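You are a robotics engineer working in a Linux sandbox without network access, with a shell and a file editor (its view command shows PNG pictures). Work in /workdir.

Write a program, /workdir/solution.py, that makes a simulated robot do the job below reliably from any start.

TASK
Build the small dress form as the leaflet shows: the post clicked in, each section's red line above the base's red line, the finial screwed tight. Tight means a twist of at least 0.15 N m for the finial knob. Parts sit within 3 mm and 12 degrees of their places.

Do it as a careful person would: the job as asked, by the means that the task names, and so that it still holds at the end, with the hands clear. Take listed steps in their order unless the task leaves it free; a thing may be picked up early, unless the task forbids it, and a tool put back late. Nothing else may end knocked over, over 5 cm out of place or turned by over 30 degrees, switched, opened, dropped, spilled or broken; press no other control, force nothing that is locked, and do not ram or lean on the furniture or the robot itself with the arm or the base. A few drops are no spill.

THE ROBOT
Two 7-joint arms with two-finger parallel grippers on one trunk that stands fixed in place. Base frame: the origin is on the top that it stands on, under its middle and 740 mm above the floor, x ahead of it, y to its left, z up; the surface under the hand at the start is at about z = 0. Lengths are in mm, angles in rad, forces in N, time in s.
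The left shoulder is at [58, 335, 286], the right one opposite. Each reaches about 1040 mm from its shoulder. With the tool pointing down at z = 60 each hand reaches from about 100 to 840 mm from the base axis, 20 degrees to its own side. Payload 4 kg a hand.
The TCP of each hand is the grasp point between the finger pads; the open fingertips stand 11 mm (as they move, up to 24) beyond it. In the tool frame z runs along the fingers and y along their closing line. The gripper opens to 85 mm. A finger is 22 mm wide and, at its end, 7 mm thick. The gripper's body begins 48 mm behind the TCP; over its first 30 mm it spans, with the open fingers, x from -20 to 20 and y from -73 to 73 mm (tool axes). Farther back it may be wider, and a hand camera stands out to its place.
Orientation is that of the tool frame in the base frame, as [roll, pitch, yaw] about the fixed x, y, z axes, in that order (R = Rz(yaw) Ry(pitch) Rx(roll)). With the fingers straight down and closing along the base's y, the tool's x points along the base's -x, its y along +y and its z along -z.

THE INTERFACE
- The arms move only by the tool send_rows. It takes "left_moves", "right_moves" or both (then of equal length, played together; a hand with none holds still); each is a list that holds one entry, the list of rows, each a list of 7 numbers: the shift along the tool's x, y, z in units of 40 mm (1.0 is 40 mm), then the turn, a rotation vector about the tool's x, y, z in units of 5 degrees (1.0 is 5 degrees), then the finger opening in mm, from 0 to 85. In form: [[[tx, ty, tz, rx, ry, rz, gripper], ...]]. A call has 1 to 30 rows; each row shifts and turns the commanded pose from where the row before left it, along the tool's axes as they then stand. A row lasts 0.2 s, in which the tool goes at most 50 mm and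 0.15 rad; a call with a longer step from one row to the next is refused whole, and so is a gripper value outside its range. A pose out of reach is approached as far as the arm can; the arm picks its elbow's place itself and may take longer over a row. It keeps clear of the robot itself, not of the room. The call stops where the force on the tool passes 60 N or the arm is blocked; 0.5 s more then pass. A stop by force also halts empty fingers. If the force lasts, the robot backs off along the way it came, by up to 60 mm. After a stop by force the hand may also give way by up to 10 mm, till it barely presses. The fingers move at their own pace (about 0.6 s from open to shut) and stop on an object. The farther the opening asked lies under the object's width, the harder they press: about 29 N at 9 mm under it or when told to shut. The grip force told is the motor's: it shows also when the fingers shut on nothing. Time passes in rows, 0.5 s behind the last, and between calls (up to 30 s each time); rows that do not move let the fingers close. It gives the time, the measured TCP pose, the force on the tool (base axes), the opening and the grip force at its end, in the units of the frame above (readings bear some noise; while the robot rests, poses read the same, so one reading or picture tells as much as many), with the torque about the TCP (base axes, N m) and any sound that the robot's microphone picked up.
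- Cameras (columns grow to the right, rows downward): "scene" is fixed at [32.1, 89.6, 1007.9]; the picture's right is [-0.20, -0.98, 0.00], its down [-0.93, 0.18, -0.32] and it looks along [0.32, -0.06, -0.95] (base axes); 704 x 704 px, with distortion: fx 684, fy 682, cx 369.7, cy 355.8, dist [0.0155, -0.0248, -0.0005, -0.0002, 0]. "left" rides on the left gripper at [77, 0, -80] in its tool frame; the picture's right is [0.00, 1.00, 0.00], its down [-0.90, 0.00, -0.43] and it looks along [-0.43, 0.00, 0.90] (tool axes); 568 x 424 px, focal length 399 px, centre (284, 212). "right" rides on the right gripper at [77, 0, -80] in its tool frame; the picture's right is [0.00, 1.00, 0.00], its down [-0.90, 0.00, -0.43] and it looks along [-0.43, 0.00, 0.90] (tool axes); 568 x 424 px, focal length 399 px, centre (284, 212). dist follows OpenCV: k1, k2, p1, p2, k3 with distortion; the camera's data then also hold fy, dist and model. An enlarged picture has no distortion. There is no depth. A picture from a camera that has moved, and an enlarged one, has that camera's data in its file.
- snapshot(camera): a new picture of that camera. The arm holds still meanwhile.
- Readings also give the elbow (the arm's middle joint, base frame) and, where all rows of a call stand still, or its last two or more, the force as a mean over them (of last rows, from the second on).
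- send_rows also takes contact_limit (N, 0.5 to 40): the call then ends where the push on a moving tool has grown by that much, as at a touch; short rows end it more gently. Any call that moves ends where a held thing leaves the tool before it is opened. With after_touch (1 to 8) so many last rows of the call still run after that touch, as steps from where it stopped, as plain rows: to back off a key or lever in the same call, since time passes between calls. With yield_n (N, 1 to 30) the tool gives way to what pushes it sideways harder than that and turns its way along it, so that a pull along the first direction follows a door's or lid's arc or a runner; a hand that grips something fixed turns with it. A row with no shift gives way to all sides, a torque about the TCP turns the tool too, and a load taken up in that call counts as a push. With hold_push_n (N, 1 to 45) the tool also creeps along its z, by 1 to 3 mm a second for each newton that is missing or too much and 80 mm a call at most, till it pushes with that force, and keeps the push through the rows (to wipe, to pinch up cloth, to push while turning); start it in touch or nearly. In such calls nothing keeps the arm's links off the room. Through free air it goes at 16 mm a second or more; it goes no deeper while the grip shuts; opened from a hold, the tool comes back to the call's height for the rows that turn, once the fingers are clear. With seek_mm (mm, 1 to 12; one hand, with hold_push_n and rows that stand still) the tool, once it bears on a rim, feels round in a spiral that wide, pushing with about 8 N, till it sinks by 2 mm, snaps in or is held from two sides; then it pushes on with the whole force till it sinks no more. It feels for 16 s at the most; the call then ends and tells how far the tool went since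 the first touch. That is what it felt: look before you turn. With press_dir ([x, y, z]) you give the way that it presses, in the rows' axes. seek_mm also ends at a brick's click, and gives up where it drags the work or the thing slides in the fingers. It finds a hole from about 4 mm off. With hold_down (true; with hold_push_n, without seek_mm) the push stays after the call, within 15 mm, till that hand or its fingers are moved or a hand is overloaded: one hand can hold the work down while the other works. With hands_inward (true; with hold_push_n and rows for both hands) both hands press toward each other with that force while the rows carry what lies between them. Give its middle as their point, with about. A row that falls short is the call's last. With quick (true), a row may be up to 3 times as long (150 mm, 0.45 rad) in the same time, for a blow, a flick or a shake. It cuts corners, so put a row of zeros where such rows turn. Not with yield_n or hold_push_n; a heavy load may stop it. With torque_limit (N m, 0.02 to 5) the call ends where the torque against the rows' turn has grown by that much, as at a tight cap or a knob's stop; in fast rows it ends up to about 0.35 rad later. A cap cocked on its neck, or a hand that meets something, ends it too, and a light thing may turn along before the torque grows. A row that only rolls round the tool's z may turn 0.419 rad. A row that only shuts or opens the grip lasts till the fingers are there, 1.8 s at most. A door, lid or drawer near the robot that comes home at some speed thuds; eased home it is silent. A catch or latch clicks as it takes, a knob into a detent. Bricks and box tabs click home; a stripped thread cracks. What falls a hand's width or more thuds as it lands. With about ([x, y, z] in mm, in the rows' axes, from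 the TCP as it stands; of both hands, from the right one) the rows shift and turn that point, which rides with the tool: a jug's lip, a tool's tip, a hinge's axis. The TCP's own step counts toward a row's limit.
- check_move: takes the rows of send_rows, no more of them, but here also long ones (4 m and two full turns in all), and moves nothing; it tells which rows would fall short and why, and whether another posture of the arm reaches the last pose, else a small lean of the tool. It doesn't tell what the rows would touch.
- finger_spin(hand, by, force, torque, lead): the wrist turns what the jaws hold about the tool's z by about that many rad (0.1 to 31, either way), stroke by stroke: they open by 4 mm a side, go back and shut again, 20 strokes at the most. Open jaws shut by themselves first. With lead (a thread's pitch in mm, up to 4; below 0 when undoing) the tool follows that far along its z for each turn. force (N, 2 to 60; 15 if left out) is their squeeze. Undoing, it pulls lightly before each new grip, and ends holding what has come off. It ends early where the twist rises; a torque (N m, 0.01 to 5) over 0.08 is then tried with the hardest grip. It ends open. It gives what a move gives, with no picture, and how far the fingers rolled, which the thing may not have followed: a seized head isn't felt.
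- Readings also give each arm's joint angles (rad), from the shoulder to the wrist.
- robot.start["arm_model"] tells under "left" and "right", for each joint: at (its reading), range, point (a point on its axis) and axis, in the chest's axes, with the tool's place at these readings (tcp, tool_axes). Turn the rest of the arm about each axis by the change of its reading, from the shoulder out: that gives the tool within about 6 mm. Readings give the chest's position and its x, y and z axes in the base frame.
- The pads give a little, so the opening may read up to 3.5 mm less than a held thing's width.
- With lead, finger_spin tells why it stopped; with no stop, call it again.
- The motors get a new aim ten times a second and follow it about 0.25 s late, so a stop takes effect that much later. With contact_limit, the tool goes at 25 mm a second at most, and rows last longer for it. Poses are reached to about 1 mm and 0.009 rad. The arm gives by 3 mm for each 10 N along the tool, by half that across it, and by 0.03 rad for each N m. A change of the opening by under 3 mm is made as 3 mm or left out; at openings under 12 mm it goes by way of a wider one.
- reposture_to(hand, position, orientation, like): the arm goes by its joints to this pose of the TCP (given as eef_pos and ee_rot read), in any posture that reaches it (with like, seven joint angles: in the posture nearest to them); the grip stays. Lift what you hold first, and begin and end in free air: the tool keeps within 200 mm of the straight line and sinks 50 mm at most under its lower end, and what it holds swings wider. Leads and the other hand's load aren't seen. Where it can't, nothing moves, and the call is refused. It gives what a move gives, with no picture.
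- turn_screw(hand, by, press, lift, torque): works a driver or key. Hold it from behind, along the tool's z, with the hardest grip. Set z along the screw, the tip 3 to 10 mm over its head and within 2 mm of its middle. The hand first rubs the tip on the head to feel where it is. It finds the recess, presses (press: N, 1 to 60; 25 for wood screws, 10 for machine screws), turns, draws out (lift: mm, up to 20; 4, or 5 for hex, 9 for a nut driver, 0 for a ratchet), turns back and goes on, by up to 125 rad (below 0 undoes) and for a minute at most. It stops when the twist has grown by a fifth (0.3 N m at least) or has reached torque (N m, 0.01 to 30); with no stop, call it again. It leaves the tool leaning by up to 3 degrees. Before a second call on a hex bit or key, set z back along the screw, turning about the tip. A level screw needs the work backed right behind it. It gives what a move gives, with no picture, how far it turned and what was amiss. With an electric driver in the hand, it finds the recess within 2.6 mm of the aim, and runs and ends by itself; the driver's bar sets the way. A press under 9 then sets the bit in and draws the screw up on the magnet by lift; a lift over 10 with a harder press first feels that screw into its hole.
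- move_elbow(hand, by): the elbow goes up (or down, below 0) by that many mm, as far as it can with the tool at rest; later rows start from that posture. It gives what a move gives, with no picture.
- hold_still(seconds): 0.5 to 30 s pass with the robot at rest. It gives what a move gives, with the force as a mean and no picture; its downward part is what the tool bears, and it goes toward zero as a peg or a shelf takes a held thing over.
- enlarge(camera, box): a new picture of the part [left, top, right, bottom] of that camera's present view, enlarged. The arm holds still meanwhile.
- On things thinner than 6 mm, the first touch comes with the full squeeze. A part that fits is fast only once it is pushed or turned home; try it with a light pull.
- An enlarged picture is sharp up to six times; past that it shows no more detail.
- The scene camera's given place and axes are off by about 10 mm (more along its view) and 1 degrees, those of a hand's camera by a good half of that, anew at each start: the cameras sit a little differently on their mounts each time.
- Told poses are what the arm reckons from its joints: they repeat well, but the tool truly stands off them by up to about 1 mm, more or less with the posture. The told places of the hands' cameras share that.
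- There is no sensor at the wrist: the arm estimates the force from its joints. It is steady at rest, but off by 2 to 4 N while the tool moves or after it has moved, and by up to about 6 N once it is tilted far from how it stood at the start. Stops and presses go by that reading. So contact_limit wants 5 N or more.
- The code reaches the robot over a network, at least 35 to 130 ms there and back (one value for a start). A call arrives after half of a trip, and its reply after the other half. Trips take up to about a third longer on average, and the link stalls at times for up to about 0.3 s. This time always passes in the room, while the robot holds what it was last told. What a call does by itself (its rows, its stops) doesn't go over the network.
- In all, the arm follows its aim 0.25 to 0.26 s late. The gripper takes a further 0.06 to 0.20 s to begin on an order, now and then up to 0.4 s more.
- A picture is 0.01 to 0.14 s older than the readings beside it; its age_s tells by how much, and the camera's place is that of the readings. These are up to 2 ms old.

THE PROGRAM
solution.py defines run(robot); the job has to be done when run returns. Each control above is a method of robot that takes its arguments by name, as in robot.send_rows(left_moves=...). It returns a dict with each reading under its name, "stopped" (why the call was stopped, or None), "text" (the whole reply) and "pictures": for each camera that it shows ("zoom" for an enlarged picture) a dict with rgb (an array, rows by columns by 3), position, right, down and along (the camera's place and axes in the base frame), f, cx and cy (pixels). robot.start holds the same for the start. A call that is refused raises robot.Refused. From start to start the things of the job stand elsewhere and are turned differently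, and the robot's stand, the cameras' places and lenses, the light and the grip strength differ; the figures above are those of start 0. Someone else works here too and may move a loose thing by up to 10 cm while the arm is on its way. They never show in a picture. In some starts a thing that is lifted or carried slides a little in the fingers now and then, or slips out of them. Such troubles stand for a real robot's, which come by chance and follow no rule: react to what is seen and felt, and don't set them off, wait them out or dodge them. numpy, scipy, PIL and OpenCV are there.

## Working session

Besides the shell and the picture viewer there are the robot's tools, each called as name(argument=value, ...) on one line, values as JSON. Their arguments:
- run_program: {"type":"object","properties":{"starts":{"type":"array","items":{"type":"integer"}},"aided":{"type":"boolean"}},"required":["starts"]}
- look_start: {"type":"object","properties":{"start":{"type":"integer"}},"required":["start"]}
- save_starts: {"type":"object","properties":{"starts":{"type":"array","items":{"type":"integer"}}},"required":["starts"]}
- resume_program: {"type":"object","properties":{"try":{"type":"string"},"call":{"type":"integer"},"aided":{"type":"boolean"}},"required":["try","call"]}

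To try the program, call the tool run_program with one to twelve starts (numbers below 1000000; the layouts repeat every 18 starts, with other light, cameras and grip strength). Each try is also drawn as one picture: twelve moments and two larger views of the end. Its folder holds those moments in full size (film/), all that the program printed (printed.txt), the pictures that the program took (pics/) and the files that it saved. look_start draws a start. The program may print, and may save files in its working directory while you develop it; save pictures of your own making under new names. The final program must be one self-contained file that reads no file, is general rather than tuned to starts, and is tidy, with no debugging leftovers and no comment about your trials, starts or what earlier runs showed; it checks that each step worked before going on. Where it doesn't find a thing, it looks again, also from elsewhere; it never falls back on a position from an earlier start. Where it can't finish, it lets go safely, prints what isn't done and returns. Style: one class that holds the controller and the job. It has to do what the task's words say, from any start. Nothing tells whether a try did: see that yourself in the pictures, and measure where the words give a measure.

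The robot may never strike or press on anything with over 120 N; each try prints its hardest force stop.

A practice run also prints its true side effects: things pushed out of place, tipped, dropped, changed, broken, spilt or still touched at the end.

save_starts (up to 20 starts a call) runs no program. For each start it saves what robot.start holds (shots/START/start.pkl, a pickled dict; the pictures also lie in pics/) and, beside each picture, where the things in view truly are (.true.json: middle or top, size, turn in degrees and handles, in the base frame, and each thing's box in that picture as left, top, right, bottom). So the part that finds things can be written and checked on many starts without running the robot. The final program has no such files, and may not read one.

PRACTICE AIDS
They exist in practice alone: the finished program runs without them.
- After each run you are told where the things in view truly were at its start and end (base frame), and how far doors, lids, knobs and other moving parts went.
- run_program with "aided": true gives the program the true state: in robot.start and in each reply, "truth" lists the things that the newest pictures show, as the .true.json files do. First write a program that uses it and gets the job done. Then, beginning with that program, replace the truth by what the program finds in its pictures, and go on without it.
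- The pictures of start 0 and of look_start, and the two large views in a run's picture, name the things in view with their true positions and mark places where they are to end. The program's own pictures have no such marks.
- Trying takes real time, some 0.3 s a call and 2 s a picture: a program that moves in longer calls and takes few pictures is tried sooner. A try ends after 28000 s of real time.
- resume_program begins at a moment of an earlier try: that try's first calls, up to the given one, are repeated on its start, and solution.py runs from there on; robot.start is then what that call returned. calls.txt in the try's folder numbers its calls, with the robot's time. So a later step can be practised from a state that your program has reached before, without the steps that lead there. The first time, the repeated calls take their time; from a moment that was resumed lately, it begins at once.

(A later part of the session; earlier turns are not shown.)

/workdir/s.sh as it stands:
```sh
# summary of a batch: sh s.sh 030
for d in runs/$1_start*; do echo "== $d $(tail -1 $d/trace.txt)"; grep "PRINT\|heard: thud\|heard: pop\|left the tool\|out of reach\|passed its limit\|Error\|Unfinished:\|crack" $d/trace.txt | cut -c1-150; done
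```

run_program(starts=[39,43,44,41,57,61,38,40,42,45,46,47])

```text
start 39: the program ran to its end; ended at 1770 s after 662 calls; force stops 0; side effects: none; picture: runs/037_start39/film.png
truly, at the start (base frame, mm): dress form base middle [221.0, -95.0, 14.0], turned 166.0 degrees; hip section middle [214.0, 281.0, 32.0], turned -2.0 degrees; waist section middle [316.0, 118.0, 32.0], turned -99.0 degrees; bust section middle [201.0, 90.0, 30.0], turned -25.0 degrees; shoulder section middle [351.0, 247.0, 33.0], turned 17.0 degrees; neck disc middle [212.0, -306.0, 14.0], turned 145.0 degrees; form post middle [275.0, -344.0, 27.0], turned 1.0 degrees; dress form leaflet middle [484.0, -108.0, 133.0], turned -88.0 degrees; post parts board middle [230.0, -345.0, 14.0], turned -89.0 degrees; torso parts board middle [252.0, 160.0, 5.0], turned -90.0 degrees
truly, at the end (base frame, mm): dress form base middle [222.0, -96.0, 14.0], turned 167.0 degrees; hip section middle [221.0, -98.0, 77.0], turned 164.0 degrees; waist section middle [222.0, -97.0, 122.0], turned 168.0 degrees; bust section middle [223.0, -94.0, 165.0], turned 164.0 degrees; shoulder section middle [222.0, -96.0, 210.0], turned 165.0 degrees; neck disc middle [222.0, -96.0, 239.0], turned 163.0 degrees; finial knob middle [222.0, -96.0, 261.0], turned -72.0 degrees; blue sample shorts middle [249.0, 443.0, 31.0], its own corners (two of the hem, then the upper outer ends) [[208.0, 403.0, 1.0], [335.0, 431.0, 2.0], [300.0, 480.0, 2.0], [164.0, 490.0, 1.0]], the middle of its top edge [253.0, 551.0, 4.0], 23% lying open; post parts board middle [231.0, -345.0, 14.0], turned -89.0 degrees

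start 43: the program ran to its end; ended at 1740 s after 666 calls; force stops 0; side effects: none; picture: runs/037_start43/film.png
truly, at the start (base frame, mm): dress form base middle [319.0, 8.0, 14.0], turned -97.0 degrees; hip section middle [333.0, 249.0, 32.0], turned 84.0 degrees; waist section middle [426.0, 203.0, 29.0], turned 98.0 degrees; bust section middle [166.0, 201.0, 26.0], turned -19.0 degrees; shoulder section middle [340.0, 358.0, 33.0], turned 97.0 degrees; neck disc middle [299.0, -209.0, 14.0], turned -74.0 degrees; form post middle [347.0, -240.0, 27.0], turned 0.0 degrees; finial knob middle [149.0, -182.0, 13.0], turned 113.0 degrees; dress form leaflet middle [562.0, 10.0, 133.0], turned -90.0 degrees; torso parts board middle [302.0, 260.0, 5.0], turned -90.0 degrees; post parts board middle [302.0, -240.0, 14.0], turned -90.0 degrees; blue sample shorts middle [299.0, 543.0, 31.0], its own corners (two of the hem, then the upper outer ends) [[258.0, 503.0, 1.0], [385.0, 531.0, 2.0], [349.0, 580.0, 2.0], [214.0, 590.0, 1.0]], the middle of its top edge [303.0, 651.0, 4.0], 23% lying open
truly, at the end (base frame, mm): dress form base middle [319.0, 8.0, 14.0], turned -97.0 degrees; hip section middle [320.0, 8.0, 77.0], turned -99.0 degrees; waist section middle [319.0, 8.0, 122.0], turned -99.0 degrees; bust section middle [316.0, 9.0, 165.0], turned -98.0 degrees; shoulder section middle [318.0, 8.0, 210.0], turned -97.0 degrees; neck disc middle [319.0, 7.0, 239.0], turned -66.0 degrees; form post middle [319.0, 8.0, 132.0], turned 80.0 degrees; finial knob middle [319.0, 8.0, 261.0], turned -96.0 degrees; blue sample shorts middle [299.0, 543.0, 31.0], its own corners (two of the hem, then the upper outer ends) [[258.0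, 503.0, 1.0], [385.0, 531.0, 2.0], [349.0, 580.0, 2.0], [214.0, 590.0, 1.0]], the middle of its top edge [303.0, 651.0, 4.0], 23% lying open

start 44: the program ran to its end; ended at 1645 s after 633 calls; force stops 0; side effects: none; picture: runs/037_start44/film.png
truly, at the start (base frame, mm): dress form base middle [215.0, 55.0, 14.0], turned 165.0 degrees; hip section middle [187.0, 439.0, 32.0], turned -38.0 degrees; waist section middle [332.0, 260.0, 32.0], turned 20.0 degrees; bust section middle [200.0, 262.0, 30.0], turned -28.0 degrees; shoulder section middle [410.0, 388.0, 24.0], turned 141.0 degrees; neck disc middle [218.0, -160.0, 14.0], turned -104.0 degrees; form post middle [297.0, -190.0, 27.0], turned 0.0 degrees; finial knob middle [158.0, -173.0, 22.0], turned -118.0 degrees; dress form leaflet middle [514.0, 76.0, 133.0], turned -89.0 degrees; post parts board middle [252.0, -190.0, 14.0], turned -90.0 degrees; torso parts board middle [256.0, 329.0, 5.0], turned -93.0 degrees; blue sample shorts middle [249.0, 593.0, 31.0], its own corners (two of the hem, then the upper outer ends) [[208.0, 553.0, 1.0], [335.0, 581.0, 2.0], [299.0, 630.0, 2.0], [164.0, 640.0, 1.0]], the middle of its top edge [253.0, 701.0, 4.0], 23% lying open
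truly, at the end (base frame, mm): dress form base middle [215.0, 55.0, 14.0], turned 165.0 degrees; hip section middle [215.0, 53.0, 77.0], turned 165.0 degrees; waist section middle [215.0, 55.0, 122.0], turned 164.0 degrees; bust section middle [216.0, 57.0, 165.0], turned 165.0 degrees; shoulder section middle [215.0, 55.0, 210.0], turned 168.0 degrees; neck disc middle [215.0, 55.0, 239.0], turned -108.0 degrees; finial knob middle [215.0, 55.0, 261.0], turned 19.0 degrees; blue sample shorts middle [249.0, 593.0, 31.0], its own corners (two of the hem, then the upper outer ends) [[208.0, 553.0, 1.0], [335.0, 581.0, 2.0], [299.0, 630.0, 2.0], [164.0, 640.0, 1.0]], the middle of its top edge [253.0, 701.0, 4.0], 23% lying open; torso parts board middle [256.0, 329.0, 5.0], turned -93.0 degrees

start 41: the program ran to its end; ended at 1651 s after 661 calls; force stops 0; side effects: none; picture: runs/037_start41/film.png
truly, at the start (base frame, mm): dress form base middle [198.0, -42.0, 14.0], turned -164.0 degrees; hip section middle [228.0, 337.0, 32.0], turned 61.0 degrees; waist section middle [289.0, 147.0, 32.0], turned -50.0 degrees; bust section middle [182.0, 150.0, 30.0], turned 75.0 degrees; shoulder section middle [376.0, 286.0, 31.0], turned -153.0 degrees; neck disc middle [171.0, -382.0, 11.0], turned 93.0 degrees; form post middle [328.0, -333.0, 27.0], turned -6.0 degrees; finial knob middle [198.0, -320.0, 22.0], turned 26.0 degrees; dress form leaflet middle [518.0, -33.0, 133.0], turned -90.0 degrees; torso parts board middle [252.0, 210.0, 5.0], turned -90.0 degrees; post parts board middle [283.0, -329.0, 14.0], turned -96.0 degrees; blue sample shorts middle [249.0, 493.0, 31.0], its own corners (two of the hem, then the upper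 outer ends) [[208.0, 453.0, 1.0], [335.0, 481.0, 2.0], [299.0, 530.0, 2.0], [164.0, 540.0, 1.0]], the middle of its top edge [253.0, 601.0, 4.0], 23% lying open
truly, at the end (base frame, mm): dress form base middle [198.0, -42.0, 14.0], turned -164.0 degrees; hip section middle [199.0, -43.0, 77.0], turned -162.0 degrees; waist section middle [198.0, -41.0, 122.0], turned -164.0 degrees; bust section middle [197.0, -40.0, 165.0], turned -163.0 degrees; shoulder section middle [198.0, -42.0, 210.0], turned -164.0 degrees; neck disc middle [197.0, -42.0, 239.0], turned 129.0 degrees; form post middle [198.0, -42.0, 132.0], turned 16.0 degrees; finial knob middle [21.0, -528.0, 16.0], turned -166.0 degrees; blue sample shorts middle [249.0, 493.0, 31.0], its own corners (two of the hem, then the upper outer ends) [[208.0, 453.0, 1.0], [335.0, 481.0, 2.0], [299.0, 530.0, 2.0], [164.0, 540.0, 1.0]], the middle of its top edge [253.0, 601.0, 4.0], 23% lying open; post parts board middle [283.0, -329.0, 14.0], turned -96.0 degrees

start 57: the program ran to its end; ended at 2151 s after 910 calls; force stops 0; side effects: none; picture: runs/037_start57/film.png
truly, at the start (base frame, mm): dress form base middle [221.0, -95.0, 14.0], turned 166.0 degrees; hip section middle [214.0, 280.0, 32.0], turned -2.0 degrees; waist section middle [316.0, 118.0, 32.0], turned -99.0 degrees; bust section middle [201.0, 90.0, 30.0], turned -25.0 degrees; shoulder section middle [351.0, 247.0, 33.0], turned 17.0 degrees; neck disc middle [211.0, -306.0, 14.0], turned 145.0 degrees; form post middle [275.0, -344.0, 27.0], turned 1.0 degrees; finial knob middle [171.0, -444.0, 22.0], turned 145.0 degrees; dress form leaflet middle [484.0, -108.0, 133.0], turned -88.0 degrees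; torso parts board middle [252.0, 160.0, 5.0], turned -90.0 degrees; post parts board middle [230.0, -345.0, 14.0], turned -89.0 degrees
truly, at the end (base frame, mm): dress form base middle [221.0, -95.0, 14.0], turned 166.0 degrees; hip section middle [220.0, -97.0, 77.0], turned 165.0 degrees; waist section middle [222.0, -95.0, 122.0], turned 167.0 degrees; bust section middle [222.0, -93.0, 165.0], turned 166.0 degrees; shoulder section middle [221.0, -95.0, 210.0], turned 166.0 degrees; neck disc middle [221.0, -95.0, 239.0], turned 135.0 degrees; form post middle [221.0, -95.0, 132.0], turned -13.0 degrees; finial knob middle [-34.0, -135.0, 14.0], turned -34.0 degrees; blue sample shorts middle [250.0, 443.0, 31.0], its own corners (two of the hem, then the upper outer ends) [[208.0, 403.0, 1.0], [335.0, 431.0, 2.0], [300.0, 480.0, 2.0], [164.0, 490.0, 1.0]], the middle of its top edge [253.0, 551.0, 4.0], 23% lying open; post parts board middle [230.0, -345.0, 14.0], turned -89.0 degrees

start 61: the program ran to its end; ended at 1255 s after 478 calls; force stops 0; side effects: none; picture: runs/037_start61/film.png
truly, at the start (base frame, mm): dress form base middle [319.0, 8.0, 14.0], turned -97.0 degrees; hip section middle [333.0, 249.0, 32.0], turned 84.0 degrees; waist section middle [426.0, 203.0, 29.0], turned 98.0 degrees; bust section middle [166.0, 201.0, 26.0], turned -19.0 degrees; shoulder section middle [340.0, 358.0, 33.0], turned 97.0 degrees; neck disc middle [299.0, -209.0, 14.0], turned -74.0 degrees; form post middle [347.0, -240.0, 27.0], turned 0.0 degrees; finial knob middle [149.0, -182.0, 13.0], turned 113.0 degrees; torso parts board middle [302.0, 260.0, 5.0], turned -90.0 degrees; dress form leaflet middle [562.0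, 10.0, 133.0], turned -90.0 degrees; blue sample shorts middle [299.0, 543.0, 31.0], its own corners (two of the hem, then the upper outer ends) [[258.0, 503.0, 1.0], [385.0, 531.0, 2.0], [349.0, 580.0, 2.0], [214.0, 590.0, 1.0]], the middle of its top edge [303.0, 651.0, 4.0], 23% lying open; post parts board middle [302.0, -240.0, 14.0], turned -90.0 degrees
truly, at the end (base frame, mm): dress form base middle [318.0, 8.0, 14.0], turned -97.0 degrees; hip section middle [319.0, 9.0, 77.0], turned -100.0 degrees; waist section middle [318.0, 8.0, 122.0], turned -101.0 degrees; bust section middle [315.0, 9.0, 165.0], turned -98.0 degrees; shoulder section middle [318.0, 9.0, 210.0], turned -101.0 degrees; neck disc middle [318.0, 8.0, 239.0], turned -55.0 degrees; form post middle [318.0, 8.0, 132.0], turned 81.0 degrees; finial knob middle [318.0, 8.0, 261.0], turned -91.0 degrees; blue sample shorts middle [299.0, 543.0, 31.0], its own corners (two of the hem, then the upper outer ends) [[258.0, 503.0, 1.0], [385.0, 531.0, 2.0], [349.0, 580.0, 2.0], [214.0, 590.0, 1.0]], the middle of its top edge [303.0, 651.0, 4.0], 23% lying open

start 38: the program ran to its end; ended at 1269 s after 456 calls; force stops 0; side effects: none; picture: runs/037_start38/film.png
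truly, at the start (base frame, mm): dress form base middle [391.0, -39.0, 14.0], turned 100.0 degrees; hip section middle [232.0, 346.0, 32.0], turned 146.0 degrees; waist section middle [444.0, 199.0, 32.0], turned 62.0 degrees; bust section middle [242.0, 214.0, 30.0], turned -137.0 degrees; shoulder section middle [417.0, 325.0, 33.0], turned -112.0 degrees; neck disc middle [309.0, -418.0, 14.0], turned 29.0 degrees; form post middle [403.0, -296.0, 27.0], turned 6.0 degrees; finial knob middle [272.0, -297.0, 22.0], turned -18.0 degrees; torso parts board middle [344.0, 221.0, 5.0], turned -86.0 degrees; dress form leaflet middle [618.0, -55.0, 133.0], turned -89.0 degrees; post parts board middle [358.0, -300.0, 14.0], turned -84.0 degrees; blue sample shorts middle [350.0, 493.0, 31.0], its own corners (two of the hem, then the upper outer ends) [[308.0, 453.0, 1.0], [435.0, 481.0, 2.0], [400.0, 530.0, 2.0], [264.0, 540.0, 1.0]], the middle of its top edge [353.0, 601.0, 4.0], 23% lying open
truly, at the end (base frame, mm): dress form base middle [392.0, -39.0, 14.0], turned 100.0 degrees; hip section middle [390.0, -39.0, 77.0], turned 97.0 degrees; waist section middle [392.0, -39.0, 122.0], turned 98.0 degrees; bust section middle [394.0, -39.0, 165.0], turned 97.0 degrees; shoulder section middle [391.0, -39.0, 210.0], turned 97.0 degrees; neck disc middle [391.0, -38.0, 239.0], turned 146.0 degrees; form post middle [392.0, -39.0, 132.0], turned 98.0 degrees; finial knob middle [392.0, -39.0, 261.0], turned -84.0 degrees; blue sample shorts middle [350.0, 493.0, 31.0], its own corners (two of the hem, then the upper outer ends) [[308.0, 453.0, 1.0], [435.0, 481.0, 2.0], [400.0, 530.0, 2.0], [264.0, 540.0, 1.0]], the middle of its top edge [353.0, 601.0,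 4.0], 23% lying open

start 40: the program ran to its end; ended at 1423 s after 559 calls; force stops 0; side effects: none; picture: runs/037_start40/film.png
truly, at the start (base frame, mm): dress form base middle [356.0, -33.0, 14.0], turned -102.0 degrees; hip section middle [204.0, 288.0, 32.0], turned 80.0 degrees; waist section middle [369.0, 165.0, 32.0], turned -99.0 degrees; bust section middle [194.0, 169.0, 29.0], turned -178.0 degrees; shoulder section middle [402.0, 292.0, 33.0], turned -7.0 degrees; neck disc middle [218.0, -180.0, 14.0], turned -25.0 degrees; form post middle [321.0, -329.0, 27.0], turned -10.0 degrees; finial knob middle [452.0, -384.0, 14.0], turned 23.0 degrees; dress form leaflet middle [568.0, -55.0, 133.0], turned -89.0 degrees; torso parts board middle [308.0, 227.0, 5.0], turned -84.0 degrees; post parts board middle [277.0, -322.0, 14.0], turned -100.0 degrees; blue sample shorts middle [300.0, 493.0, 31.0], its own corners (two of the hem, then the upper outer ends) [[258.0, 453.0, 1.0], [385.0, 481.0, 2.0], [350.0, 530.0, 2.0], [214.0, 540.0, 1.0]], the middle of its top edge [303.0, 601.0, 4.0], 23% lying open
truly, at the end (base frame, mm): dress form base middle [356.0, -33.0, 14.0], turned -102.0 degrees; hip section middle [358.0, -33.0, 77.0], turned -104.0 degrees; waist section middle [356.0, -33.0, 122.0], turned -104.0 degrees; bust section middle [354.0, -33.0, 165.0], turned -103.0 degrees; shoulder section middle [356.0, -33.0, 210.0], turned -104.0 degrees; neck disc middle [357.0, -33.0, 239.0], turned 13.0 degrees; form post middle [356.0, -33.0, 132.0], turned 77.0 degrees; finial knob middle [356.0, -33.0, 261.0], turned 64.0 degrees; blue sample shorts middle [300.0, 493.0, 31.0], its own corners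 (two of the hem, then the upper outer ends) [[258.0, 453.0, 1.0], [385.0, 481.0, 2.0], [350.0, 530.0, 2.0], [214.0, 540.0, 1.0]], the middle of its top edge [303.0, 601.0, 4.0], 23% lying open

start 42: the program ran to its end; ended at 2865 s after 1175 calls; force stops 0; side effects: none; picture: runs/037_start42/film.png
truly, at the start (base frame, mm): dress form base middle [370.0, 59.0, 14.0], turned -98.0 degrees; hip section middle [304.0, 313.0, 32.0], turned -101.0 degrees; waist section middle [402.0, 250.0, 32.0], turned 24.0 degrees; bust section middle [210.0, 267.0, 26.0], turned -115.0 degrees; shoulder section middle [463.0, 372.0, 31.0], turned 4.0 degrees; neck disc middle [452.0, -66.0, 12.0], turned -66.0 degrees; form post middle [411.0, -199.0, 27.0], turned 9.0 degrees; finial knob middle [289.0, -325.0, 22.0], turned 85.0 degrees; torso parts board middle [340.0, 298.0, 5.0], turned -90.0 degrees; blue sample shorts middle [350.0, 593.0, 31.0], its own corners (two of the hem, then the upper outer ends) [[308.0, 553.0, 1.0], [435.0, 581.0, 2.0], [400.0, 630.0, 2.0], [264.0, 640.0, 1.0]], the middle of its top edge [353.0, 701.0, 4.0], 23% lying open; dress form leaflet middle [609.0, 70.0, 133.0], turned -87.0 degrees; post parts board middle [366.0, -206.0, 14.0], turned -81.0 degrees
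truly, at the end (base frame, mm): dress form base middle [370.0, 59.0, 14.0], turned -98.0 degrees; hip section middle [371.0, 59.0, 77.0], turned -97.0 degrees; waist section middle [370.0, 60.0, 122.0], turned -96.0 degrees; bust section middle [367.0, 59.0, 165.0], turned -98.0 degrees; shoulder section middle [369.0, 60.0, 210.0], turned -94.0 degrees; neck disc middle [485.0, -36.0, 5.0], turned -2.0 degrees; form post middle [370.0, 59.0, 132.0], turned 83.0 degrees; finial knob middle [250.0, -636.0, 11.0], turned -132.0 degrees; blue sample shorts middle [350.0, 593.0, 31.0], its own corners (two of the hem, then the upper outer ends) [[308.0, 553.0, 1.0], [435.0, 581.0, 2.0], [400.0, 630.0, 2.0], [264.0, 640.0, 1.0]], the middle of its top edge [353.0, 701.0, 4.0], 23% lying open

start 45: the program ran to its end; ended at 3100 s after 1310 calls; force stops 0; side effects: none; picture: runs/037_start45/film.png
truly, at the start (base frame, mm): dress form base middle [317.0, -36.0, 14.0], turned 66.0 degrees; hip section middle [298.0, 323.0, 32.0], turned 49.0 degrees; waist section middle [455.0, 166.0, 32.0], turned -75.0 degrees; bust section middle [259.0, 199.0, 29.0], turned 172.0 degrees; shoulder section middle [516.0, 298.0, 29.0], turned 83.0 degrees; neck disc middle [284.0, -214.0, 14.0], turned -65.0 degrees; form post middle [425.0, -297.0, 27.0], turned 1.0 degrees; finial knob middle [349.0, -391.0, 22.0], turned 94.0 degrees; torso parts board middle [380.0, 218.0, 5.0], turned -94.0 degrees; dress form leaflet middle [612.0, -40.0, 133.0], turned -90.0 degrees; post parts board middle [380.0, -298.0, 14.0], turned -89.0 degrees; blue sample shorts middle [350.0, 493.0, 31.0], its own corners (two of the hem, then the upper outer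 ends) [[308.0, 453.0, 1.0], [435.0, 481.0, 2.0], [400.0, 530.0, 2.0], [264.0, 540.0, 1.0]], the middle of its top edge [353.0, 601.0, 4.0], 23% lying open
truly, at the end (base frame, mm): dress form base middle [317.0, -36.0, 14.0], turned 66.0 degrees; hip section middle [316.0, -36.0, 77.0], turned 67.0 degrees; waist section middle [317.0, -35.0, 122.0], turned 67.0 degrees; bust section middle [319.0, -37.0, 165.0], turned 67.0 degrees; shoulder section middle [505.0, 91.0, 33.0], turned 79.0 degrees; neck disc middle [284.0, -214.0, 14.0], turned -65.0 degrees; form post middle [317.0, -36.0, 132.0], turned -113.0 degrees; finial knob middle [347.0, -391.0, 22.0], turned 164.0 degrees; blue sample shorts middle [350.0, 493.0, 31.0], its own corners (two of the hem, then the upper outer ends) [[308.0, 453.0, 1.0], [435.0, 481.0, 2.0], [400.0, 530.0, 2.0], [264.0, 540.0, 1.0]], the middle of its top edge [353.0, 601.0, 4.0], 23% lying open

start 46: the program ran to its end; ended at 2326 s after 997 calls; force stops 0; side effects: none; picture: runs/037_start46/film.png
truly, at the start (base frame, mm): dress form base middle [405.0, -90.0, 14.0], turned -94.0 degrees; hip section middle [237.0, 234.0, 32.0], turned 40.0 degrees; waist section middle [404.0, 172.0, 32.0], turned 5.0 degrees; bust section middle [252.0, 144.0, 30.0], turned -171.0 degrees; shoulder section middle [441.0, 278.0, 33.0], turned -178.0 degrees; neck disc middle [259.0, -249.0, 14.0], turned -21.0 degrees; form post middle [385.0, -371.0, 27.0], turned -3.0 degrees; finial knob middle [565.0, -430.0, 14.0], turned -13.0 degrees; dress form leaflet middle [607.0, -60.0, 133.0], turned -89.0 degrees; torso parts board middle [346.0, 191.0, 5.0], turned -84.0 degrees; post parts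 board middle [340.0, -368.0, 14.0], turned -93.0 degrees; blue sample shorts middle [350.0, 443.0, 31.0], its own corners (two of the hem, then the upper outer ends) [[308.0, 403.0, 1.0], [435.0, 431.0, 2.0], [400.0, 480.0, 2.0], [264.0, 490.0, 1.0]], the middle of its top edge [353.0, 551.0, 4.0], 23% lying open
truly, at the end (base frame, mm): dress form base middle [405.0, -91.0, 14.0], turned -94.0 degrees; hip section middle [407.0, -91.0, 77.0], turned -95.0 degrees; waist section middle [405.0, -91.0, 122.0], turned -96.0 degrees; bust section middle [403.0, -91.0, 165.0], turned -95.0 degrees; shoulder section middle [406.0, -91.0, 210.0], turned -94.0 degrees; neck disc middle [405.0, -90.0, 239.0], turned 4.0 degrees; form post middle [405.0, -91.0, 132.0], turned 87.0 degrees; blue sample shorts middle [350.0, 443.0, 31.0], its own corners (two of the hem, then the upper outer ends) [[308.0, 403.0, 1.0], [435.0, 431.0, 2.0], [400.0, 480.0, 2.0], [264.0, 490.0, 1.0]], the middle of its top edge [353.0, 551.0, 4.0], 23% lying open; post parts board middle [340.0, -368.0, 14.0], turned -93.0 degrees

start 47: the program ran to its end; ended at 1267 s after 479 calls; force stops 0; side effects: none; picture: runs/037_start47/film.png
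truly, at the start (base frame, mm): dress form base middle [351.0, -42.0, 14.0], turned -11.0 degrees; hip section middle [254.0, 334.0, 32.0], turned -136.0 degrees; bust section middle [197.0, 178.0, 27.0], turned 80.0 degrees; shoulder section middle [458.0, 262.0, 30.0], turned -105.0 degrees; neck disc middle [219.0, -388.0, 14.0], turned 72.0 degrees; form post middle [330.0, -331.0, 27.0], turned -19.0 degrees; finial knob middle [235.0, -248.0, 22.0], turned 58.0 degrees; dress form leaflet middle [562.0, -40.0, 133.0], turned -90.0 degrees; post parts board middle [287.0, -316.0, 14.0], turned -109.0 degrees; torso parts board middle [324.0, 219.0, 5.0], turned -97.0 degrees; blue sample shorts middle [300.0, 493.0, 31.0], its own corners (two of the hem, then the upper outer ends) [[258.0, 453.0, 1.0], [385.0, 481.0, 2.0], [350.0, 530.0, 2.0], [214.0, 540.0, 1.0]], the middle of its top edge [303.0, 601.0, 4.0], 23% lying open
truly, at the end (base frame, mm): dress form base middle [351.0, -42.0, 14.0], turned -11.0 degrees; hip section middle [352.0, -41.0, 77.0], turned -12.0 degrees; waist section middle [351.0, -42.0, 122.0], turned -12.0 degrees; bust section middle [351.0, -45.0, 165.0], turned -12.0 degrees; shoulder section middle [351.0, -42.0, 210.0], turned -13.0 degrees; neck disc middle [352.0, -42.0, 239.0], turned 103.0 degrees; form post middle [351.0, -42.0, 132.0], turned 167.0 degrees; finial knob middle [351.0, -42.0, 261.0], turned 79.0 degrees; blue sample shorts middle [300.0, 493.0, 31.0], its own corners (two of the hem, then the upper outer ends) [[258.0, 453.0, 1.0], [385.0, 481.0, 2.0], [350.0, 530.0, 2.0], [214.0, 540.0, 1.0]], the middle of its top edge [303.0, 601.0, 4.0], 23% lying open
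```

```bash
cd /workdir && sh s.sh 037
```

```text
== runs/037_start38 END calls 456 t 1268.7 cpu 161 ['post', 'hip', 'waist', 'bust', 'shoulder', 'disc', 'finial']
PRINT The dress form is built.
== runs/037_start39 END calls 662 t 1769.5 cpu 302 ['post', 'hip', 'waist', 'bust', 'shoulder', 'disc', 'finial']
PRINT post: there is no view of it; trying again
PRINT post: no hand can get at it; trying again
PRINT The dress form is built.
== runs/037_start40 END calls 559 t 1422.6 cpu 211 ['post', 'hip', 'waist', 'bust', 'shoulder', 'disc', 'finial']
PRINT waist: it is no longer where it was; trying again
PRINT The dress form is built.
== runs/037_start41 END calls 661 t 1651.0 cpu 356 ['post', 'hip', 'waist', 'bust', 'shoulder', 'disc']
     ! 130 278.1 send_rows ["right hand out of reach, approached as far as the arm can: row 3 (row 3: the arm would meet the robot's body; short by 3.
     ! 143 300.8 reposture_to ['heard: thud', 'stopped (right hand): the held thing left the tool; the commanded pose is now the measured one']
PRINT hip: it slipped out of the fingers; trying again
     ! 460 1034.1 reposture_to ['heard: thud', 'stopped (left hand): the held thing left the tool; the commanded pose is now the measured one']
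PRINT finial: it slipped out of the fingers; trying again
PRINT finial: no hand can get at it; trying again
PRINT finial: no hand can get at it; trying again
PRINT finial: no hand can get at it; trying again
PRINT finial: no hand can get at it; trying again
PRINT finial: no hand can get at it; trying again
PRINT Stopped, since finial: no hand can get at it. Not in place: finial.
== runs/037_start42 END calls 1175 t 2865.1 cpu 411 ['post', 'hip', 'waist', 'bust', 'shoulder', 'disc']
     ! 359 815.4 send_rows ['stopped in row 6 (right hand): the held thing left the tool; the commanded pose is now the measured one']
PRINT disc: it slipped out of the fingers; trying again
PRINT disc: it slipped out of the fingers; trying again
     ! 444 1026.6 reposture_to ['stopped (left hand): the held thing left the tool; the commanded pose is now the measured one']
PRINT finial: it slipped out of the fingers; trying again
PRINT finial: it is nowhere to be seen; trying again
     ! 563 1327.7 send_rows ['left hand out of reach, approached as far as the arm can: row 6 (row 6: joint 6 at its end (1 is at the shoulder); short
PRINT finial: it is nowhere to be seen; trying again
     ! 682 1626.8 send_rows ['left hand out of reach, approached as far as the arm can: row 6 (row 6: joint 6 at its end (1 is at the shoulder); short
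PRINT finial: it is nowhere to be seen; trying again
     ! 801 1928.1 send_rows ['left hand out of reach, approached as far as the arm can: row 6 (row 6: joint 6 at its end (1 is at the shoulder); short
PRINT finial: it is nowhere to be seen; trying again
PRINT finial: it is nowhere to be seen; trying again
     ! 1049 2548.8 send_rows ['left hand out of reach, approached as far as the arm can: row 6 (row 6: joint 6 at its end (1 is at the shoulder); shor
PRINT Stopped, since finial: it is nowhere to be seen. Not in place: finial.
== runs/037_start43 END calls 666 t 1739.8 cpu 304 ['post', 'hip', 'waist', 'bust', 'shoulder', 'disc', 'finial']
PRINT hip: there is no view of it; trying again
     ! 277 634.8 reposture_to ['stopped (left hand): the held thing left the tool; the commanded pose is now the measured one']
PRINT waist: it slipped out of the fingers; trying again
     ! 470 1091.7 reposture_to ['heard: thud', 'stopped (left hand): the held thing left the tool; the commanded pose is now the measured one']
PRINT shoulder: it slipped out of the fingers; trying again
PRINT The dress form is built.
== runs/037_start44 END calls 633 t 1645.2 cpu 253 ['post', 'hip', 'waist', 'bust', 'shoulder', 'disc', 'finial']
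     ! 436 973.6 reposture_to ['stopped (left hand): the held thing left the tool; the commanded pose is now the measured one']
PRINT finial: it slipped out of the fingers; trying again
     ! 490 1108.0 reposture_to ['stopped (left hand): the held thing left the tool; the commanded pose is now the measured one']
PRINT finial: it slipped out of the fingers; trying again
PRINT The dress form is built.
== runs/037_start45 END calls 1310 t 3099.8 cpu 531 ['post', 'hip', 'waist', 'bust']
PRINT hip: it is no longer where it was; trying again
PRINT waist: there is no view of it; trying again
     ! 469 1049.2 reposture_to ['heard: thud', 'stopped (left hand): the held thing left the tool; the commanded pose is now the measured one']
PRINT shoulder: it slipped out of the fingers; trying again
PRINT shoulder: it is nowhere to be seen; trying again
PRINT shoulder: it is nowhere to be seen; trying again
PRINT shoulder: no hand can get at it; trying again
PRINT shoulder: it is nowhere to be seen; trying again
PRINT shoulder: it is nowhere to be seen; trying again
PRINT shoulder: it is nowhere to be seen; trying again
PRINT Stopped, since shoulder: it is nowhere to be seen. Not in place: shoulder, disc, finial.
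== runs/037_start46 END calls 997 t 2326.2 cpu 321 ['post', 'hip', 'waist', 'bust', 'shoulder', 'disc']
PRINT post: it does not go into its place; trying again
     ! 650 1520.5 reposture_to ['stopped (right hand): the held thing left the tool; the commanded pose is now the measured one']
PRINT finial: it slipped out of the fingers; trying again
     ! 697 1629.6 reposture_to ['heard: thud', 'stopped (right hand): the held thing left the tool; the commanded pose is now the measured one']
PRINT finial: it slipped out of the fingers; trying again
PRINT finial: it is nowhere to be seen; trying again
PRINT finial: it is nowhere to be seen; trying again
PRINT finial: it is nowhere to be seen; trying again
     ! 849 1986.8 send_rows ['right hand out of reach, approached as far as the arm can: row 6 (row 6: joint 6 at its end (1 is at the shoulder); shor
PRINT finial: it is nowhere to be seen; trying again
PRINT finial: it is nowhere to be seen; trying again
     ! 948 2214.9 send_rows ['right hand out of reach, approached as far as the arm can: row 6 (row 6: joint 6 at its end (1 is at the shoulder); shor
PRINT Stopped, since finial: it is nowhere to be seen. Not in place: finial.
== runs/037_start47 END calls 479 t 1266.6 cpu 161 ['post', 'hip', 'waist', 'bust', 'shoulder', 'disc', 'finial']
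PRINT The dress form is built.
== runs/037_start57 END calls 910 t 2151.3 cpu 305 ['post', 'hip', 'waist', 'bust', 'shoulder', 'disc']
PRINT post: there is no view of it; trying again
     ! 553 1294.6 reposture_to ['stopped (right hand): the held thing left the tool; the commanded pose is now the measured one']
PRINT finial: it slipped out of the fingers; trying again
PRINT finial: it is nowhere to be seen; trying again
PRINT finial: it is nowhere to be seen; trying again
PRINT finial: it is nowhere to be seen; trying again
PRINT finial: it is nowhere to be seen; trying again
PRINT finial: it is nowhere to be seen; trying again
PRINT Stopped, since finial: it is nowhere to be seen. Not in place: finial.
== runs/037_start61 END calls 478 t 1255.3 cpu 165 ['post', 'hip', 'waist', 'bust', 'shoulder', 'disc', 'finial']
PRINT The dress form is built.
```

```bash
cd /workdir && for s in 41 57 42; do echo "=== $s"; awk '/install finial/{p=1} p' runs/037_start$s/trace.txt | cut -c1-190 | head -42; done
```

```text
=== 41
[438 t967] install finial
  plan left y0 L-125 [15. -0. 11.] w 26.7 45 [ 253.4 -212.8   22.5] tilt 82.0 yaw 150.0
[440 t976] take left finial .
    fit 74 approach finial 2 0.88 [-0.43 -0.11  0.29  0.1  -0.42 -0.  ] [ 197.3 -320.2   22.4] tilt 80.1 yaw 24.2
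    fit 75 approach finial 4 0.87 [ 0.05  0.01 -0.06 -0.03  0.12 -0.  ] [ 197.5 -319.8   22.7] tilt 79.9 yaw 24.7
    jaws 0 26.9 24.3
    fit 76 check_hold finial 1 0.87 [-0.38  0.08 -0.46  0.06  0.03 -0.  ] [ 198.1 -319.5   82.5] tilt 80.0 yaw 24.9
[457 t1028] bring . 60
     ! refused reposture_to it found no way there; nothing moved
     ! 460 1034.1 reposture_to ['heard: thud', 'stopped (left hand): the held thing left the tool; the commanded pose is now the measured one']
PRINT finial: it slipped out of the fingers; trying again
[460 t1034] recover finial
    fit 77 recover base 2 0.73 [-0.55 -0.77  0.08 -0.01  0.    0.05] [198.  -41.1  14.1] tilt 0.0 yaw -163.2
[467 t1047] locate finial
    fit 78 locate finial 2 0.29 [-0.32 -1.36 -1.59 -8.62  0.02 -0.02] [198.  -39.9 259.2] tilt 8.6 yaw -163.3
    fit 80 locate finial 2 0.29 [  0.05   2.36   1.56  -6.22 -12.64   0.03] [199.1 -43.4 267.3] tilt 14.1 yaw -162.5
[475 t1071] search ['finial'] [332. -91. 183.]
[475 t1071] survey [332. -91.] 0 ['finial']
   -> survey []
[477 t1075] survey [332. -91.] 90.0 ['finial']
   -> survey []
[480 t1083] survey (270, -60) 90 ['finial']
   -> survey []
[482 t1085] survey (310, -240) 0 ['finial']
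   -> survey []
[484 t1091] survey (270, 60) -90 ['finial']
   -> survey []
[488 t1105] survey (400, -330) 0 ['finial']
   -> survey []
[493 t1122] survey (260, -380) 60 ['finial']
    rec finial 3 0.77 [  21.3 -528.    14. ] tilt 142.6 yaw 130.6
   -> survey ['finial']
   -> search True
  no plan
  no plan
PRINT finial: no hand can get at it; trying again
[507 t1159] recover finial
    fit 82 recover base 2 0.61 [ 0.42  0.5   0.86 -0.   -0.   -0.03] [197.8 -41.7  14.9] tilt 0.0 yaw -163.3
[516 t1201] locate finial
    fit 83 locate finial 2 0.28 [-1.14  1.72 -1.52  5.89  5.73 -0.02] [199.2 -42.9 259.3] tilt 8.2 yaw -163.0
    fit 85 locate finial 2 0.30 [ -0.24   2.55   1.92  -5.95 -11.36   0.02] [199.1 -44.1 267.7] tilt 12.8 yaw -162.6
[524 t1224] search ['finial'] [  12. -533.   29.]
=== 57
[497 t1153] install finial
  plan right y0 L135 [-13.  -0.   8.] w 26.7 45 [ 187.2 -437.4   22.5] tilt 82.0 yaw -120.0
[499 t1158] take right finial .
    fit 71 approach finial 2 0.90 [ 1.22 -2.1   0.88 -0.35 -0.29 -0.  ] [ 172.3 -442.4   21.7] tilt 93.2 yaw 32.9
    fit 72 approach finial 4 0.89 [ 0.23 -0.01  0.07 -0.05  0.05  0.  ] [ 172.3 -442.3   21.5] tilt 93.3 yaw 32.4
    jaws 0 26.8 35.8
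    fit 73 check_hold finial 1 0.93 [ 1.44 -0.47  1.47 -1.49  0.6   0.  ] [ 170.2 -440.2   79.4] tilt 93.9 yaw 31.0
[515 t1211] bring . 60
   -> bring .
    fit 74 check_hold finial 1 0.93 [ 1.49 -0.49  1.47 -1.47  0.62 -0.  ] [ 185.5 -439.7   81.5] tilt 82.7 yaw -120.6
[517 t1216] set_down .
    steer True [ 195.61 -422.81   25.09] [0. 0. 0.] [-1.7, 1.5, -0.8]
     ! 519 1221.5 send_rows ['stopped in row 10 (right hand): contact']
     ! 521 1224.3 send_rows ['stopped in row 7 (right hand): contact']
    steer False [ 195.61 -422.81   15.09] [0.  0.  5.6] [-1.9, 1.0, -0.3]
    release [ 195.61 -422.81   20.64] [-1.9, 1.0, -0.3]
[523 t1227] search ['finial'] [ 196. -423.   20.]
[523 t1227] survey [ 260. -420.] 0 ['finial']
    rec finial 3 0.83 [ 191.9 -441.3   22.6] tilt 79.2 yaw -23.1
   -> survey ['finial']
   -> search True
  plan right y0 L45 [-13.   0.  34.] w 26.6 45 [ 204. -228.   26.] tilt 0.0 yaw 150.0
[535 t1255] take right finial .
    fit 75 approach finial 2 0.87 [ 0.43 -0.56 -1.59 -0.83 -2.47  0.  ] [ 192.  -439.8   22.2] tilt 76.7 yaw -96.8
    fit 76 approach finial 4 0.85 [-0.02 -0.03  0.19  0.33  0.18 -0.  ] [ 191.9 -439.8   22.2] tilt 78.0 yaw -95.2
    jaws 0 26.8 36.4
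    fit 77 check_hold finial 1 0.96 [-0.   -0.36  0.57  0.38 -1.61 -0.01] [ 191.4 -440.1   83.1] tilt 76.4 yaw -98.5
[551 t1288] bring . 60
     ! 553 1294.6 reposture_to ['stopped (right hand): the held thing left the tool; the commanded pose is now the measured one']
PRINT finial: it slipped out of the fingers; trying again
[553 t1295] recover finial
    fit 78 recover base 2 0.68 [ 0.34 -0.4   0.25 -0.01 -0.   -0.03] [221.1 -95.2  14.2] tilt 0.0 yaw 166.3
[561 t1311] locate finial
    fit 79 locate finial 2 0.30 [-4.46  2.32  3.09 -2.11 -3.51 -0.02] [225.  -98.6 263.9] tilt 4.1 yaw 166.4
    fit 81 locate finial 2 0.31 [ 3.25 -0.62  4.6   1.23  3.99  0.  ] [218.  -93.8 270.4] tilt 4.2 yaw 166.3
[569 t1328] search ['finial'] [330.  -4. 183.]
[569 t1328] survey [330.  -4.] 0 ['finial']
   -> survey []
[574 t1342] survey [330.  -4.] 90.0 ['finial']
   -> survey []
[577 t1350] survey (270, -60) 90 ['finial']
   -> survey []
=== 42
[423 t975] install finial
  plan left y0 L65 [-16.   0.  29.] w 26.7 45 [ 348. -228.   26.] tilt 0.0 yaw -15.0
[425 t982] take left finial .
    fit 65 approach finial 2 0.91 [ 0.71  1.21  0.13  0.23 -0.88  0.  ] [ 289.2 -326.8   22.5] tilt 94.6 yaw -90.9
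    fit 66 approach finial 4 0.90 [ 0.23 -0.01 -0.25  0.    0.1  -0.  ] [ 289.4 -326.9   22.3] tilt 94.8 yaw -89.9
    jaws 0 26.7 29.3
    fit 67 check_hold finial 1 0.91 [ 1.2   0.08  0.05 -0.96 -0.35 -0.  ] [ 289.5 -327.    81.2] tilt 94.2 yaw -91.7
[443 t1023] bring . 60
     ! 444 1026.6 reposture_to ['stopped (left hand): the held thing left the tool; the commanded pose is now the measured one']
PRINT finial: it slipped out of the fingers; trying again
[444 t1027] recover finial
    fit 68 recover base 2 0.78 [ 0.21 -0.03  0.52 -0.   -0.01 -0.02] [370.5  58.3  14.5] tilt 0.0 yaw -98.3
[450 t1037] locate finial
    fit 69 locate finial 2 0.22 [ 0.44  2.72  1.41 -1.69  0.17  0.  ] [373.2  57.5 262.2] tilt 1.7 yaw -98.3
    fit 71 locate finial 2 0.27 [  2.97  -2.53  -2.18 -11.88 -12.46  -0.05] [367.9  56.  263.5] tilt 17.2 yaw -97.0
[458 t1060] search ['finial'] [346. -82. 183.]
[458 t1060] survey [346. -82.] 0 ['finial']
    rec finial 3 0.33 [486.9 -34.5   4. ] tilt 18.3 yaw 176.1
   -> survey []
[469 t1086] survey [346. -82.] 90.0 ['finial']
   -> survey []
[480 t1113] survey (270, -60) 90 ['finial']
   -> survey []
[491 t1140] survey (270, 60) -90 ['finial']
    rec finial 3 0.38 [486.5 -37.1   5.8] tilt 11.3 yaw 154.4
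   -> survey []
[505 t1177] survey (310, -240) 0 ['finial']
   -> survey []
[517 t1207] survey (400, -330) 0 ['finial']
   -> survey []
[529 t1239] survey (260, -380) 60 ['finial']
   -> survey []
[533 t1254] survey (310, 240) 0 ['finial']
    rec finial 3 0.37 [486.9 -35.6   4.5] tilt 17.6 yaw 97.8
   -> survey []
[544 t1279] survey (400, 330) 0 ['finial']
    rec finial 3 0.36 [486.7 -36.    3.3] tilt 15.3 yaw 119.0
   -> survey []
[556 t1310] survey (260, 380) -60 ['finial']
   -> survey []
   -> search False
PRINT finial: it is nowhere to be seen; trying again
```

```bash
cd /workdir && sed -n '455,462p' runs/037_start41/calls.txt | cut -c1-400; echo; sed -n '548,555p' runs/037_start57/calls.txt | cut -c1-400; echo; sed -n '439,446p' runs/037_start42/calls.txt | cut -c1-400; ls runs/037_start41 | head -30
```

```text
455 1028.0 s send_rows
456 1028.1 s enlarge
457 1031.6 s reposture_to
458 1034.1 s reposture_to
459 1035.2 s send_rows
460 1037.1 s send_rows
461 1040.2 s reposture_to
462 1043.3 s reposture_to

548 1288.1 s send_rows
549 1288.2 s enlarge
550 1292.5 s reposture_to
551 1294.6 s reposture_to
552 1295.8 s send_rows
553 1297.6 s send_rows
554 1301.8 s reposture_to
555 1305.7 s reposture_to

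439 1019.6 s send_rows
440 1020.9 s send_rows
441 1023.1 s send_rows
442 1023.2 s enlarge
443 1026.6 s reposture_to
444 1027.8 s send_rows
445 1029.7 s send_rows
446 1032.8 s reposture_to
calls.txt
film
film.png
log0.png
log1.png
log2.png
log3.png
log4.png
log5.png
log6.png
log7.png
log8.png
pics
printed.txt
solution.py
state.pkl
state_bust.pkl
state_disc.pkl
state_finial.pkl
state_hip.pkl
state_post.pkl
state_shoulder.pkl
state_waist.pkl
trace.txt
```

View /workdir/runs/037_start46/film.png

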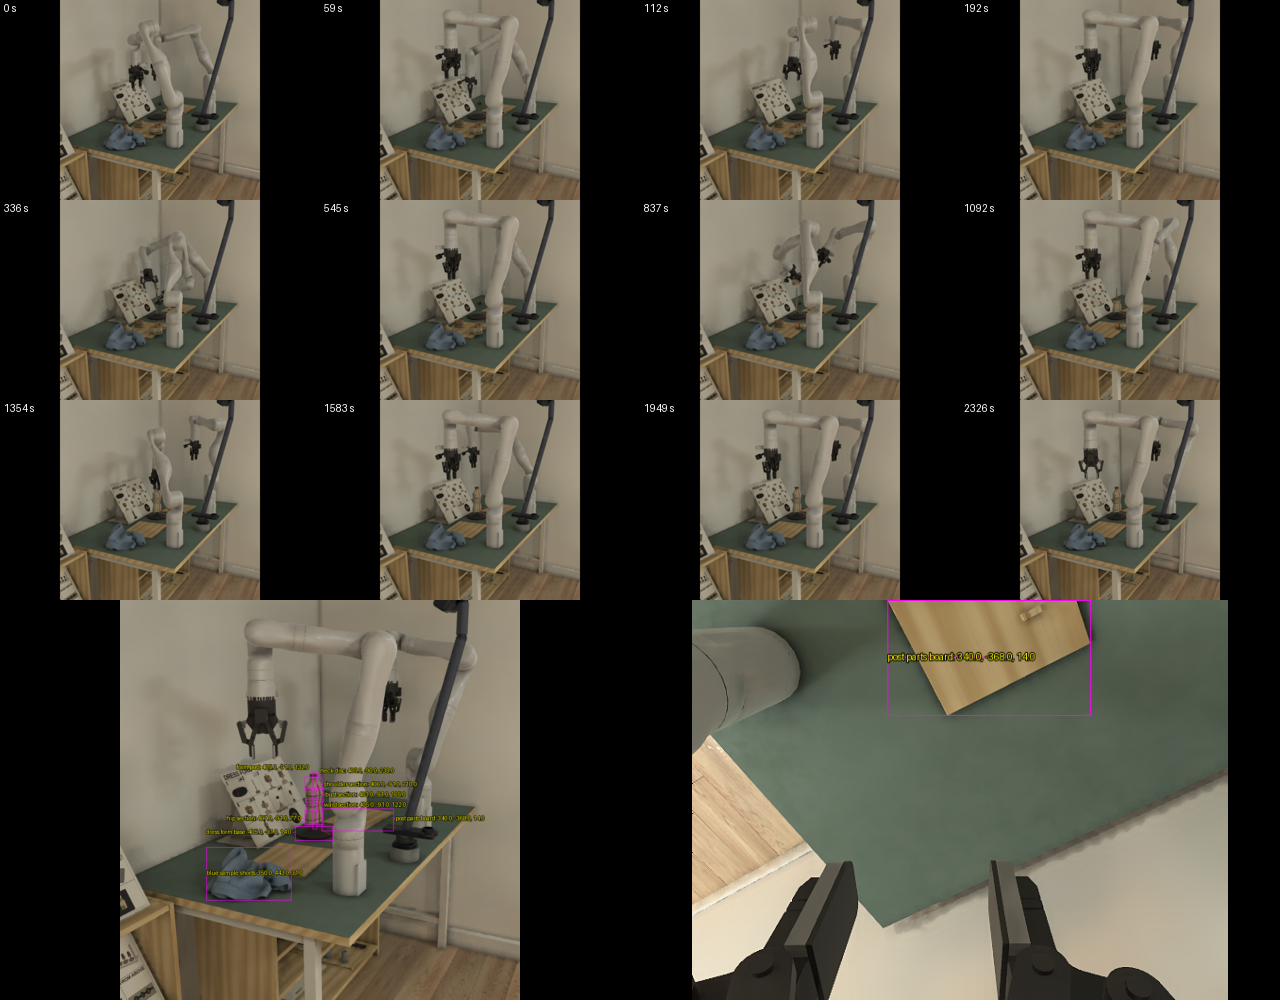

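```bash
cd /workdir && for s in 46 44; do echo "=== $s"; awk '/install finial/{p=1} p' runs/037_start$s/trace.txt | grep -v "fit .* \(locate\|recover\|approach\)\|survey" | cut -c1-170 | head -48; done
```

```text
=== 46
[632 t1476] install finial
  plan right y0 L65 [-16.   0.  29.] w 26.7 45 [ 316. -276.   26.] tilt 0.0 yaw -75.0
[634 t1482] take right finial .
    jaws 0 26.7 24.2
    fit 109 check_hold finial 1 0.87 [ 0.54  0.56 -1.5   0.06  1.05  0.  ] [ 565.8 -428.1   73.4] tilt 93.6 yaw 91.7
[649 t1516] bring . 60
     ! 650 1520.5 reposture_to ['stopped (right hand): the held thing left the tool; the commanded pose is now the measured one']
PRINT finial: it slipped out of the fingers; trying again
[650 t1520] recover finial
[657 t1535] locate finial
[665 t1558] search ['finial'] [270. -44. 183.]
    rec finial 3 0.63 [ 534.2 -379.2   10.9] tilt 78.9 yaw -14.1
   -> search True
  plan right y0 L45 [-13.   0.  34.] w 26.6 45 [ 508. -356.   17.] tilt 0.0 yaw 45.0
[681 t1594] take right finial .
    jaws 0 26.7 23.4
    fit 117 check_hold finial 1 0.93 [ 0.22  0.67  0.07  1.59 -3.09  0.02] [ 535.3 -376.5   74.1] tilt 75.6 yaw -98.5
[696 t1625] bring . 60
     ! 697 1629.6 reposture_to ['heard: thud', 'stopped (right hand): the held thing left the tool; the commanded pose is now the measured one']
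PRINT finial: it slipped out of the fingers; trying again
[697 t1630] recover finial
[704 t1644] locate finial
[712 t1667] search ['finial'] [268. -44. 183.]
   -> search False
PRINT finial: it is nowhere to be seen; trying again
[748 t1755] recover finial
[756 t1769] locate finial
[764 t1788] search ['finial'] [234. -31. 141.]
   -> search False
PRINT finial: it is nowhere to be seen; trying again
[798 t1867] recover finial
[807 t1888] locate finial
[814 t1904] search ['finial'] [429.  48. 183.]
   -> search False
PRINT finial: it is nowhere to be seen; trying again
[847 t1984] recover finial
     ! 849 1986.8 send_rows ['right hand out of reach, approached as far as the arm can: row 6 (row 6: joint 6 at its end (1 is at the shoulder); short by 12.0 mm and 0.0
[854 t1997] locate finial
[863 t2016] search ['finial'] [235. -32. 141.]
   -> search False
PRINT finial: it is nowhere to be seen; trying again
[897 t2094] recover finial
[906 t2114] locate finial
[913 t2130] search ['finial'] [429.  48. 183.]
   -> search False
PRINT finial: it is nowhere to be seen; trying again
[946 t2212] recover finial
     ! 948 2214.9 send_rows ['right hand out of reach, approached as far as the arm can: row 6 (row 6: joint 6 at its end (1 is at the shoulder); short by 12.0 mm and 0.0
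=== 44
[415 t923] install finial
  plan left y0 L115 [-16.  -0.  13.] w 26.7 45 [ 173.6 -164.    22.5] tilt 82.0 yaw -0.0
[417 t932] take left finial .
    jaws 0 26.6 38.2
    fit 64 check_hold finial 1 0.95 [ 0.96  0.51 -0.36  3.94 -2.7   0.  ] [ 153.9 -172.3   80.3] tilt 91.6 yaw 140.8
[433 t963] bring . 60
     ! 436 973.6 reposture_to ['stopped (left hand): the held thing left the tool; the commanded pose is now the measured one']
PRINT finial: it slipped out of the fingers; trying again
[436 t974] recover finial
     ! refused reposture_to it found no way there; nothing moved
[450 t1013] locate finial
[458 t1032] search ['finial'] [324. -37. 183.]
    rec finial 3 0.82 [  63.9 -165.1   11.5] tilt 78.7 yaw 82.2
   -> search True
  plan left y0 L45 [-13.   0.  34.] w 26.6 45 [ 172. -164.   26.] tilt 0.0 yaw -135.0
[473 t1073] take left finial .
    jaws 0 26.6 38.0
    fit 72 check_hold finial 1 0.94 [ 0.5   0.18 -0.4  -0.4   1.92 -0.  ] [  62.5 -165.5   74.1] tilt 78.1 yaw -45.7
[489 t1105] bring . 60
     ! 490 1108.0 reposture_to ['stopped (left hand): the held thing left the tool; the commanded pose is now the measured one']
PRINT finial: it slipped out of the fingers; trying again
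[490 t1108] recover finial
[496 t1117] locate finial
[503 t1140] search ['finial'] [238. -87. 183.]
    rec finial 3 0.78 [  81.9 -177.5   15.2] tilt 143.2 yaw 24.8
   -> search True
  plan left y0 L-125 [15. -0. 11.] w 26.7 45 [ 173.6 -180.    22.5] tilt 82.0 yaw 180.0
[518 t1180] take left finial .
    jaws 0 26.3 37.8
    fit 80 check_hold finial 1 0.84 [-0.79  0.44  0.06  2.5   0.99  0.  ] [  79.6 -179.3   76.5] tilt 142.6 yaw -7.6
[534 t1230] bring . 60
   -> bring .
    fit 81 check_hold finial 1 0.84 [-2.03  0.67  1.35  1.26 -2.74 -0.  ] [ 175.5 -180.4   80.5] tilt 84.5 yaw 179.3
[537 t1236] set_down .
    steer True [ 156.77 -180.     25.09] [0. 0. 0.] [-2.1, 0.9, 0.5]
     ! 539 1242.5 send_rows ['stopped in row 12 (left hand): contact']
     ! 541 1245.7 send_rows ['stopped in row 8 (left hand): contact']
    steer False [ 156.77 -180.     15.09] [0.  0.  5.6] [-2.3, 0.3, 1.1]
    release [ 156.77 -180.     20.71] [-2.3, 0.3, 1.1]
[543 t1249] search ['finial'] [ 157. -180.   20.]
    rec finial 3 0.79 [ 174.9 -179.9   20.4] tilt 81.3 yaw 94.6
   -> search True
  plan right y0 L45 [-13.   0.  34.] w 26.6 45 [ 172. -180.   26.] tilt 0.0 yaw 180.0
[558 t1279] take right finial .
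    jaws 0 26.6 37.7
    fit 84 check_hold finial 1 0.86 [ 0.19 -0.36  0.25  0.42  1.06  0.  ] [ 173.5 -181.6   82.9] tilt 77.6 yaw -31.6
[574 t1309] bring . 60
   -> bring .
```

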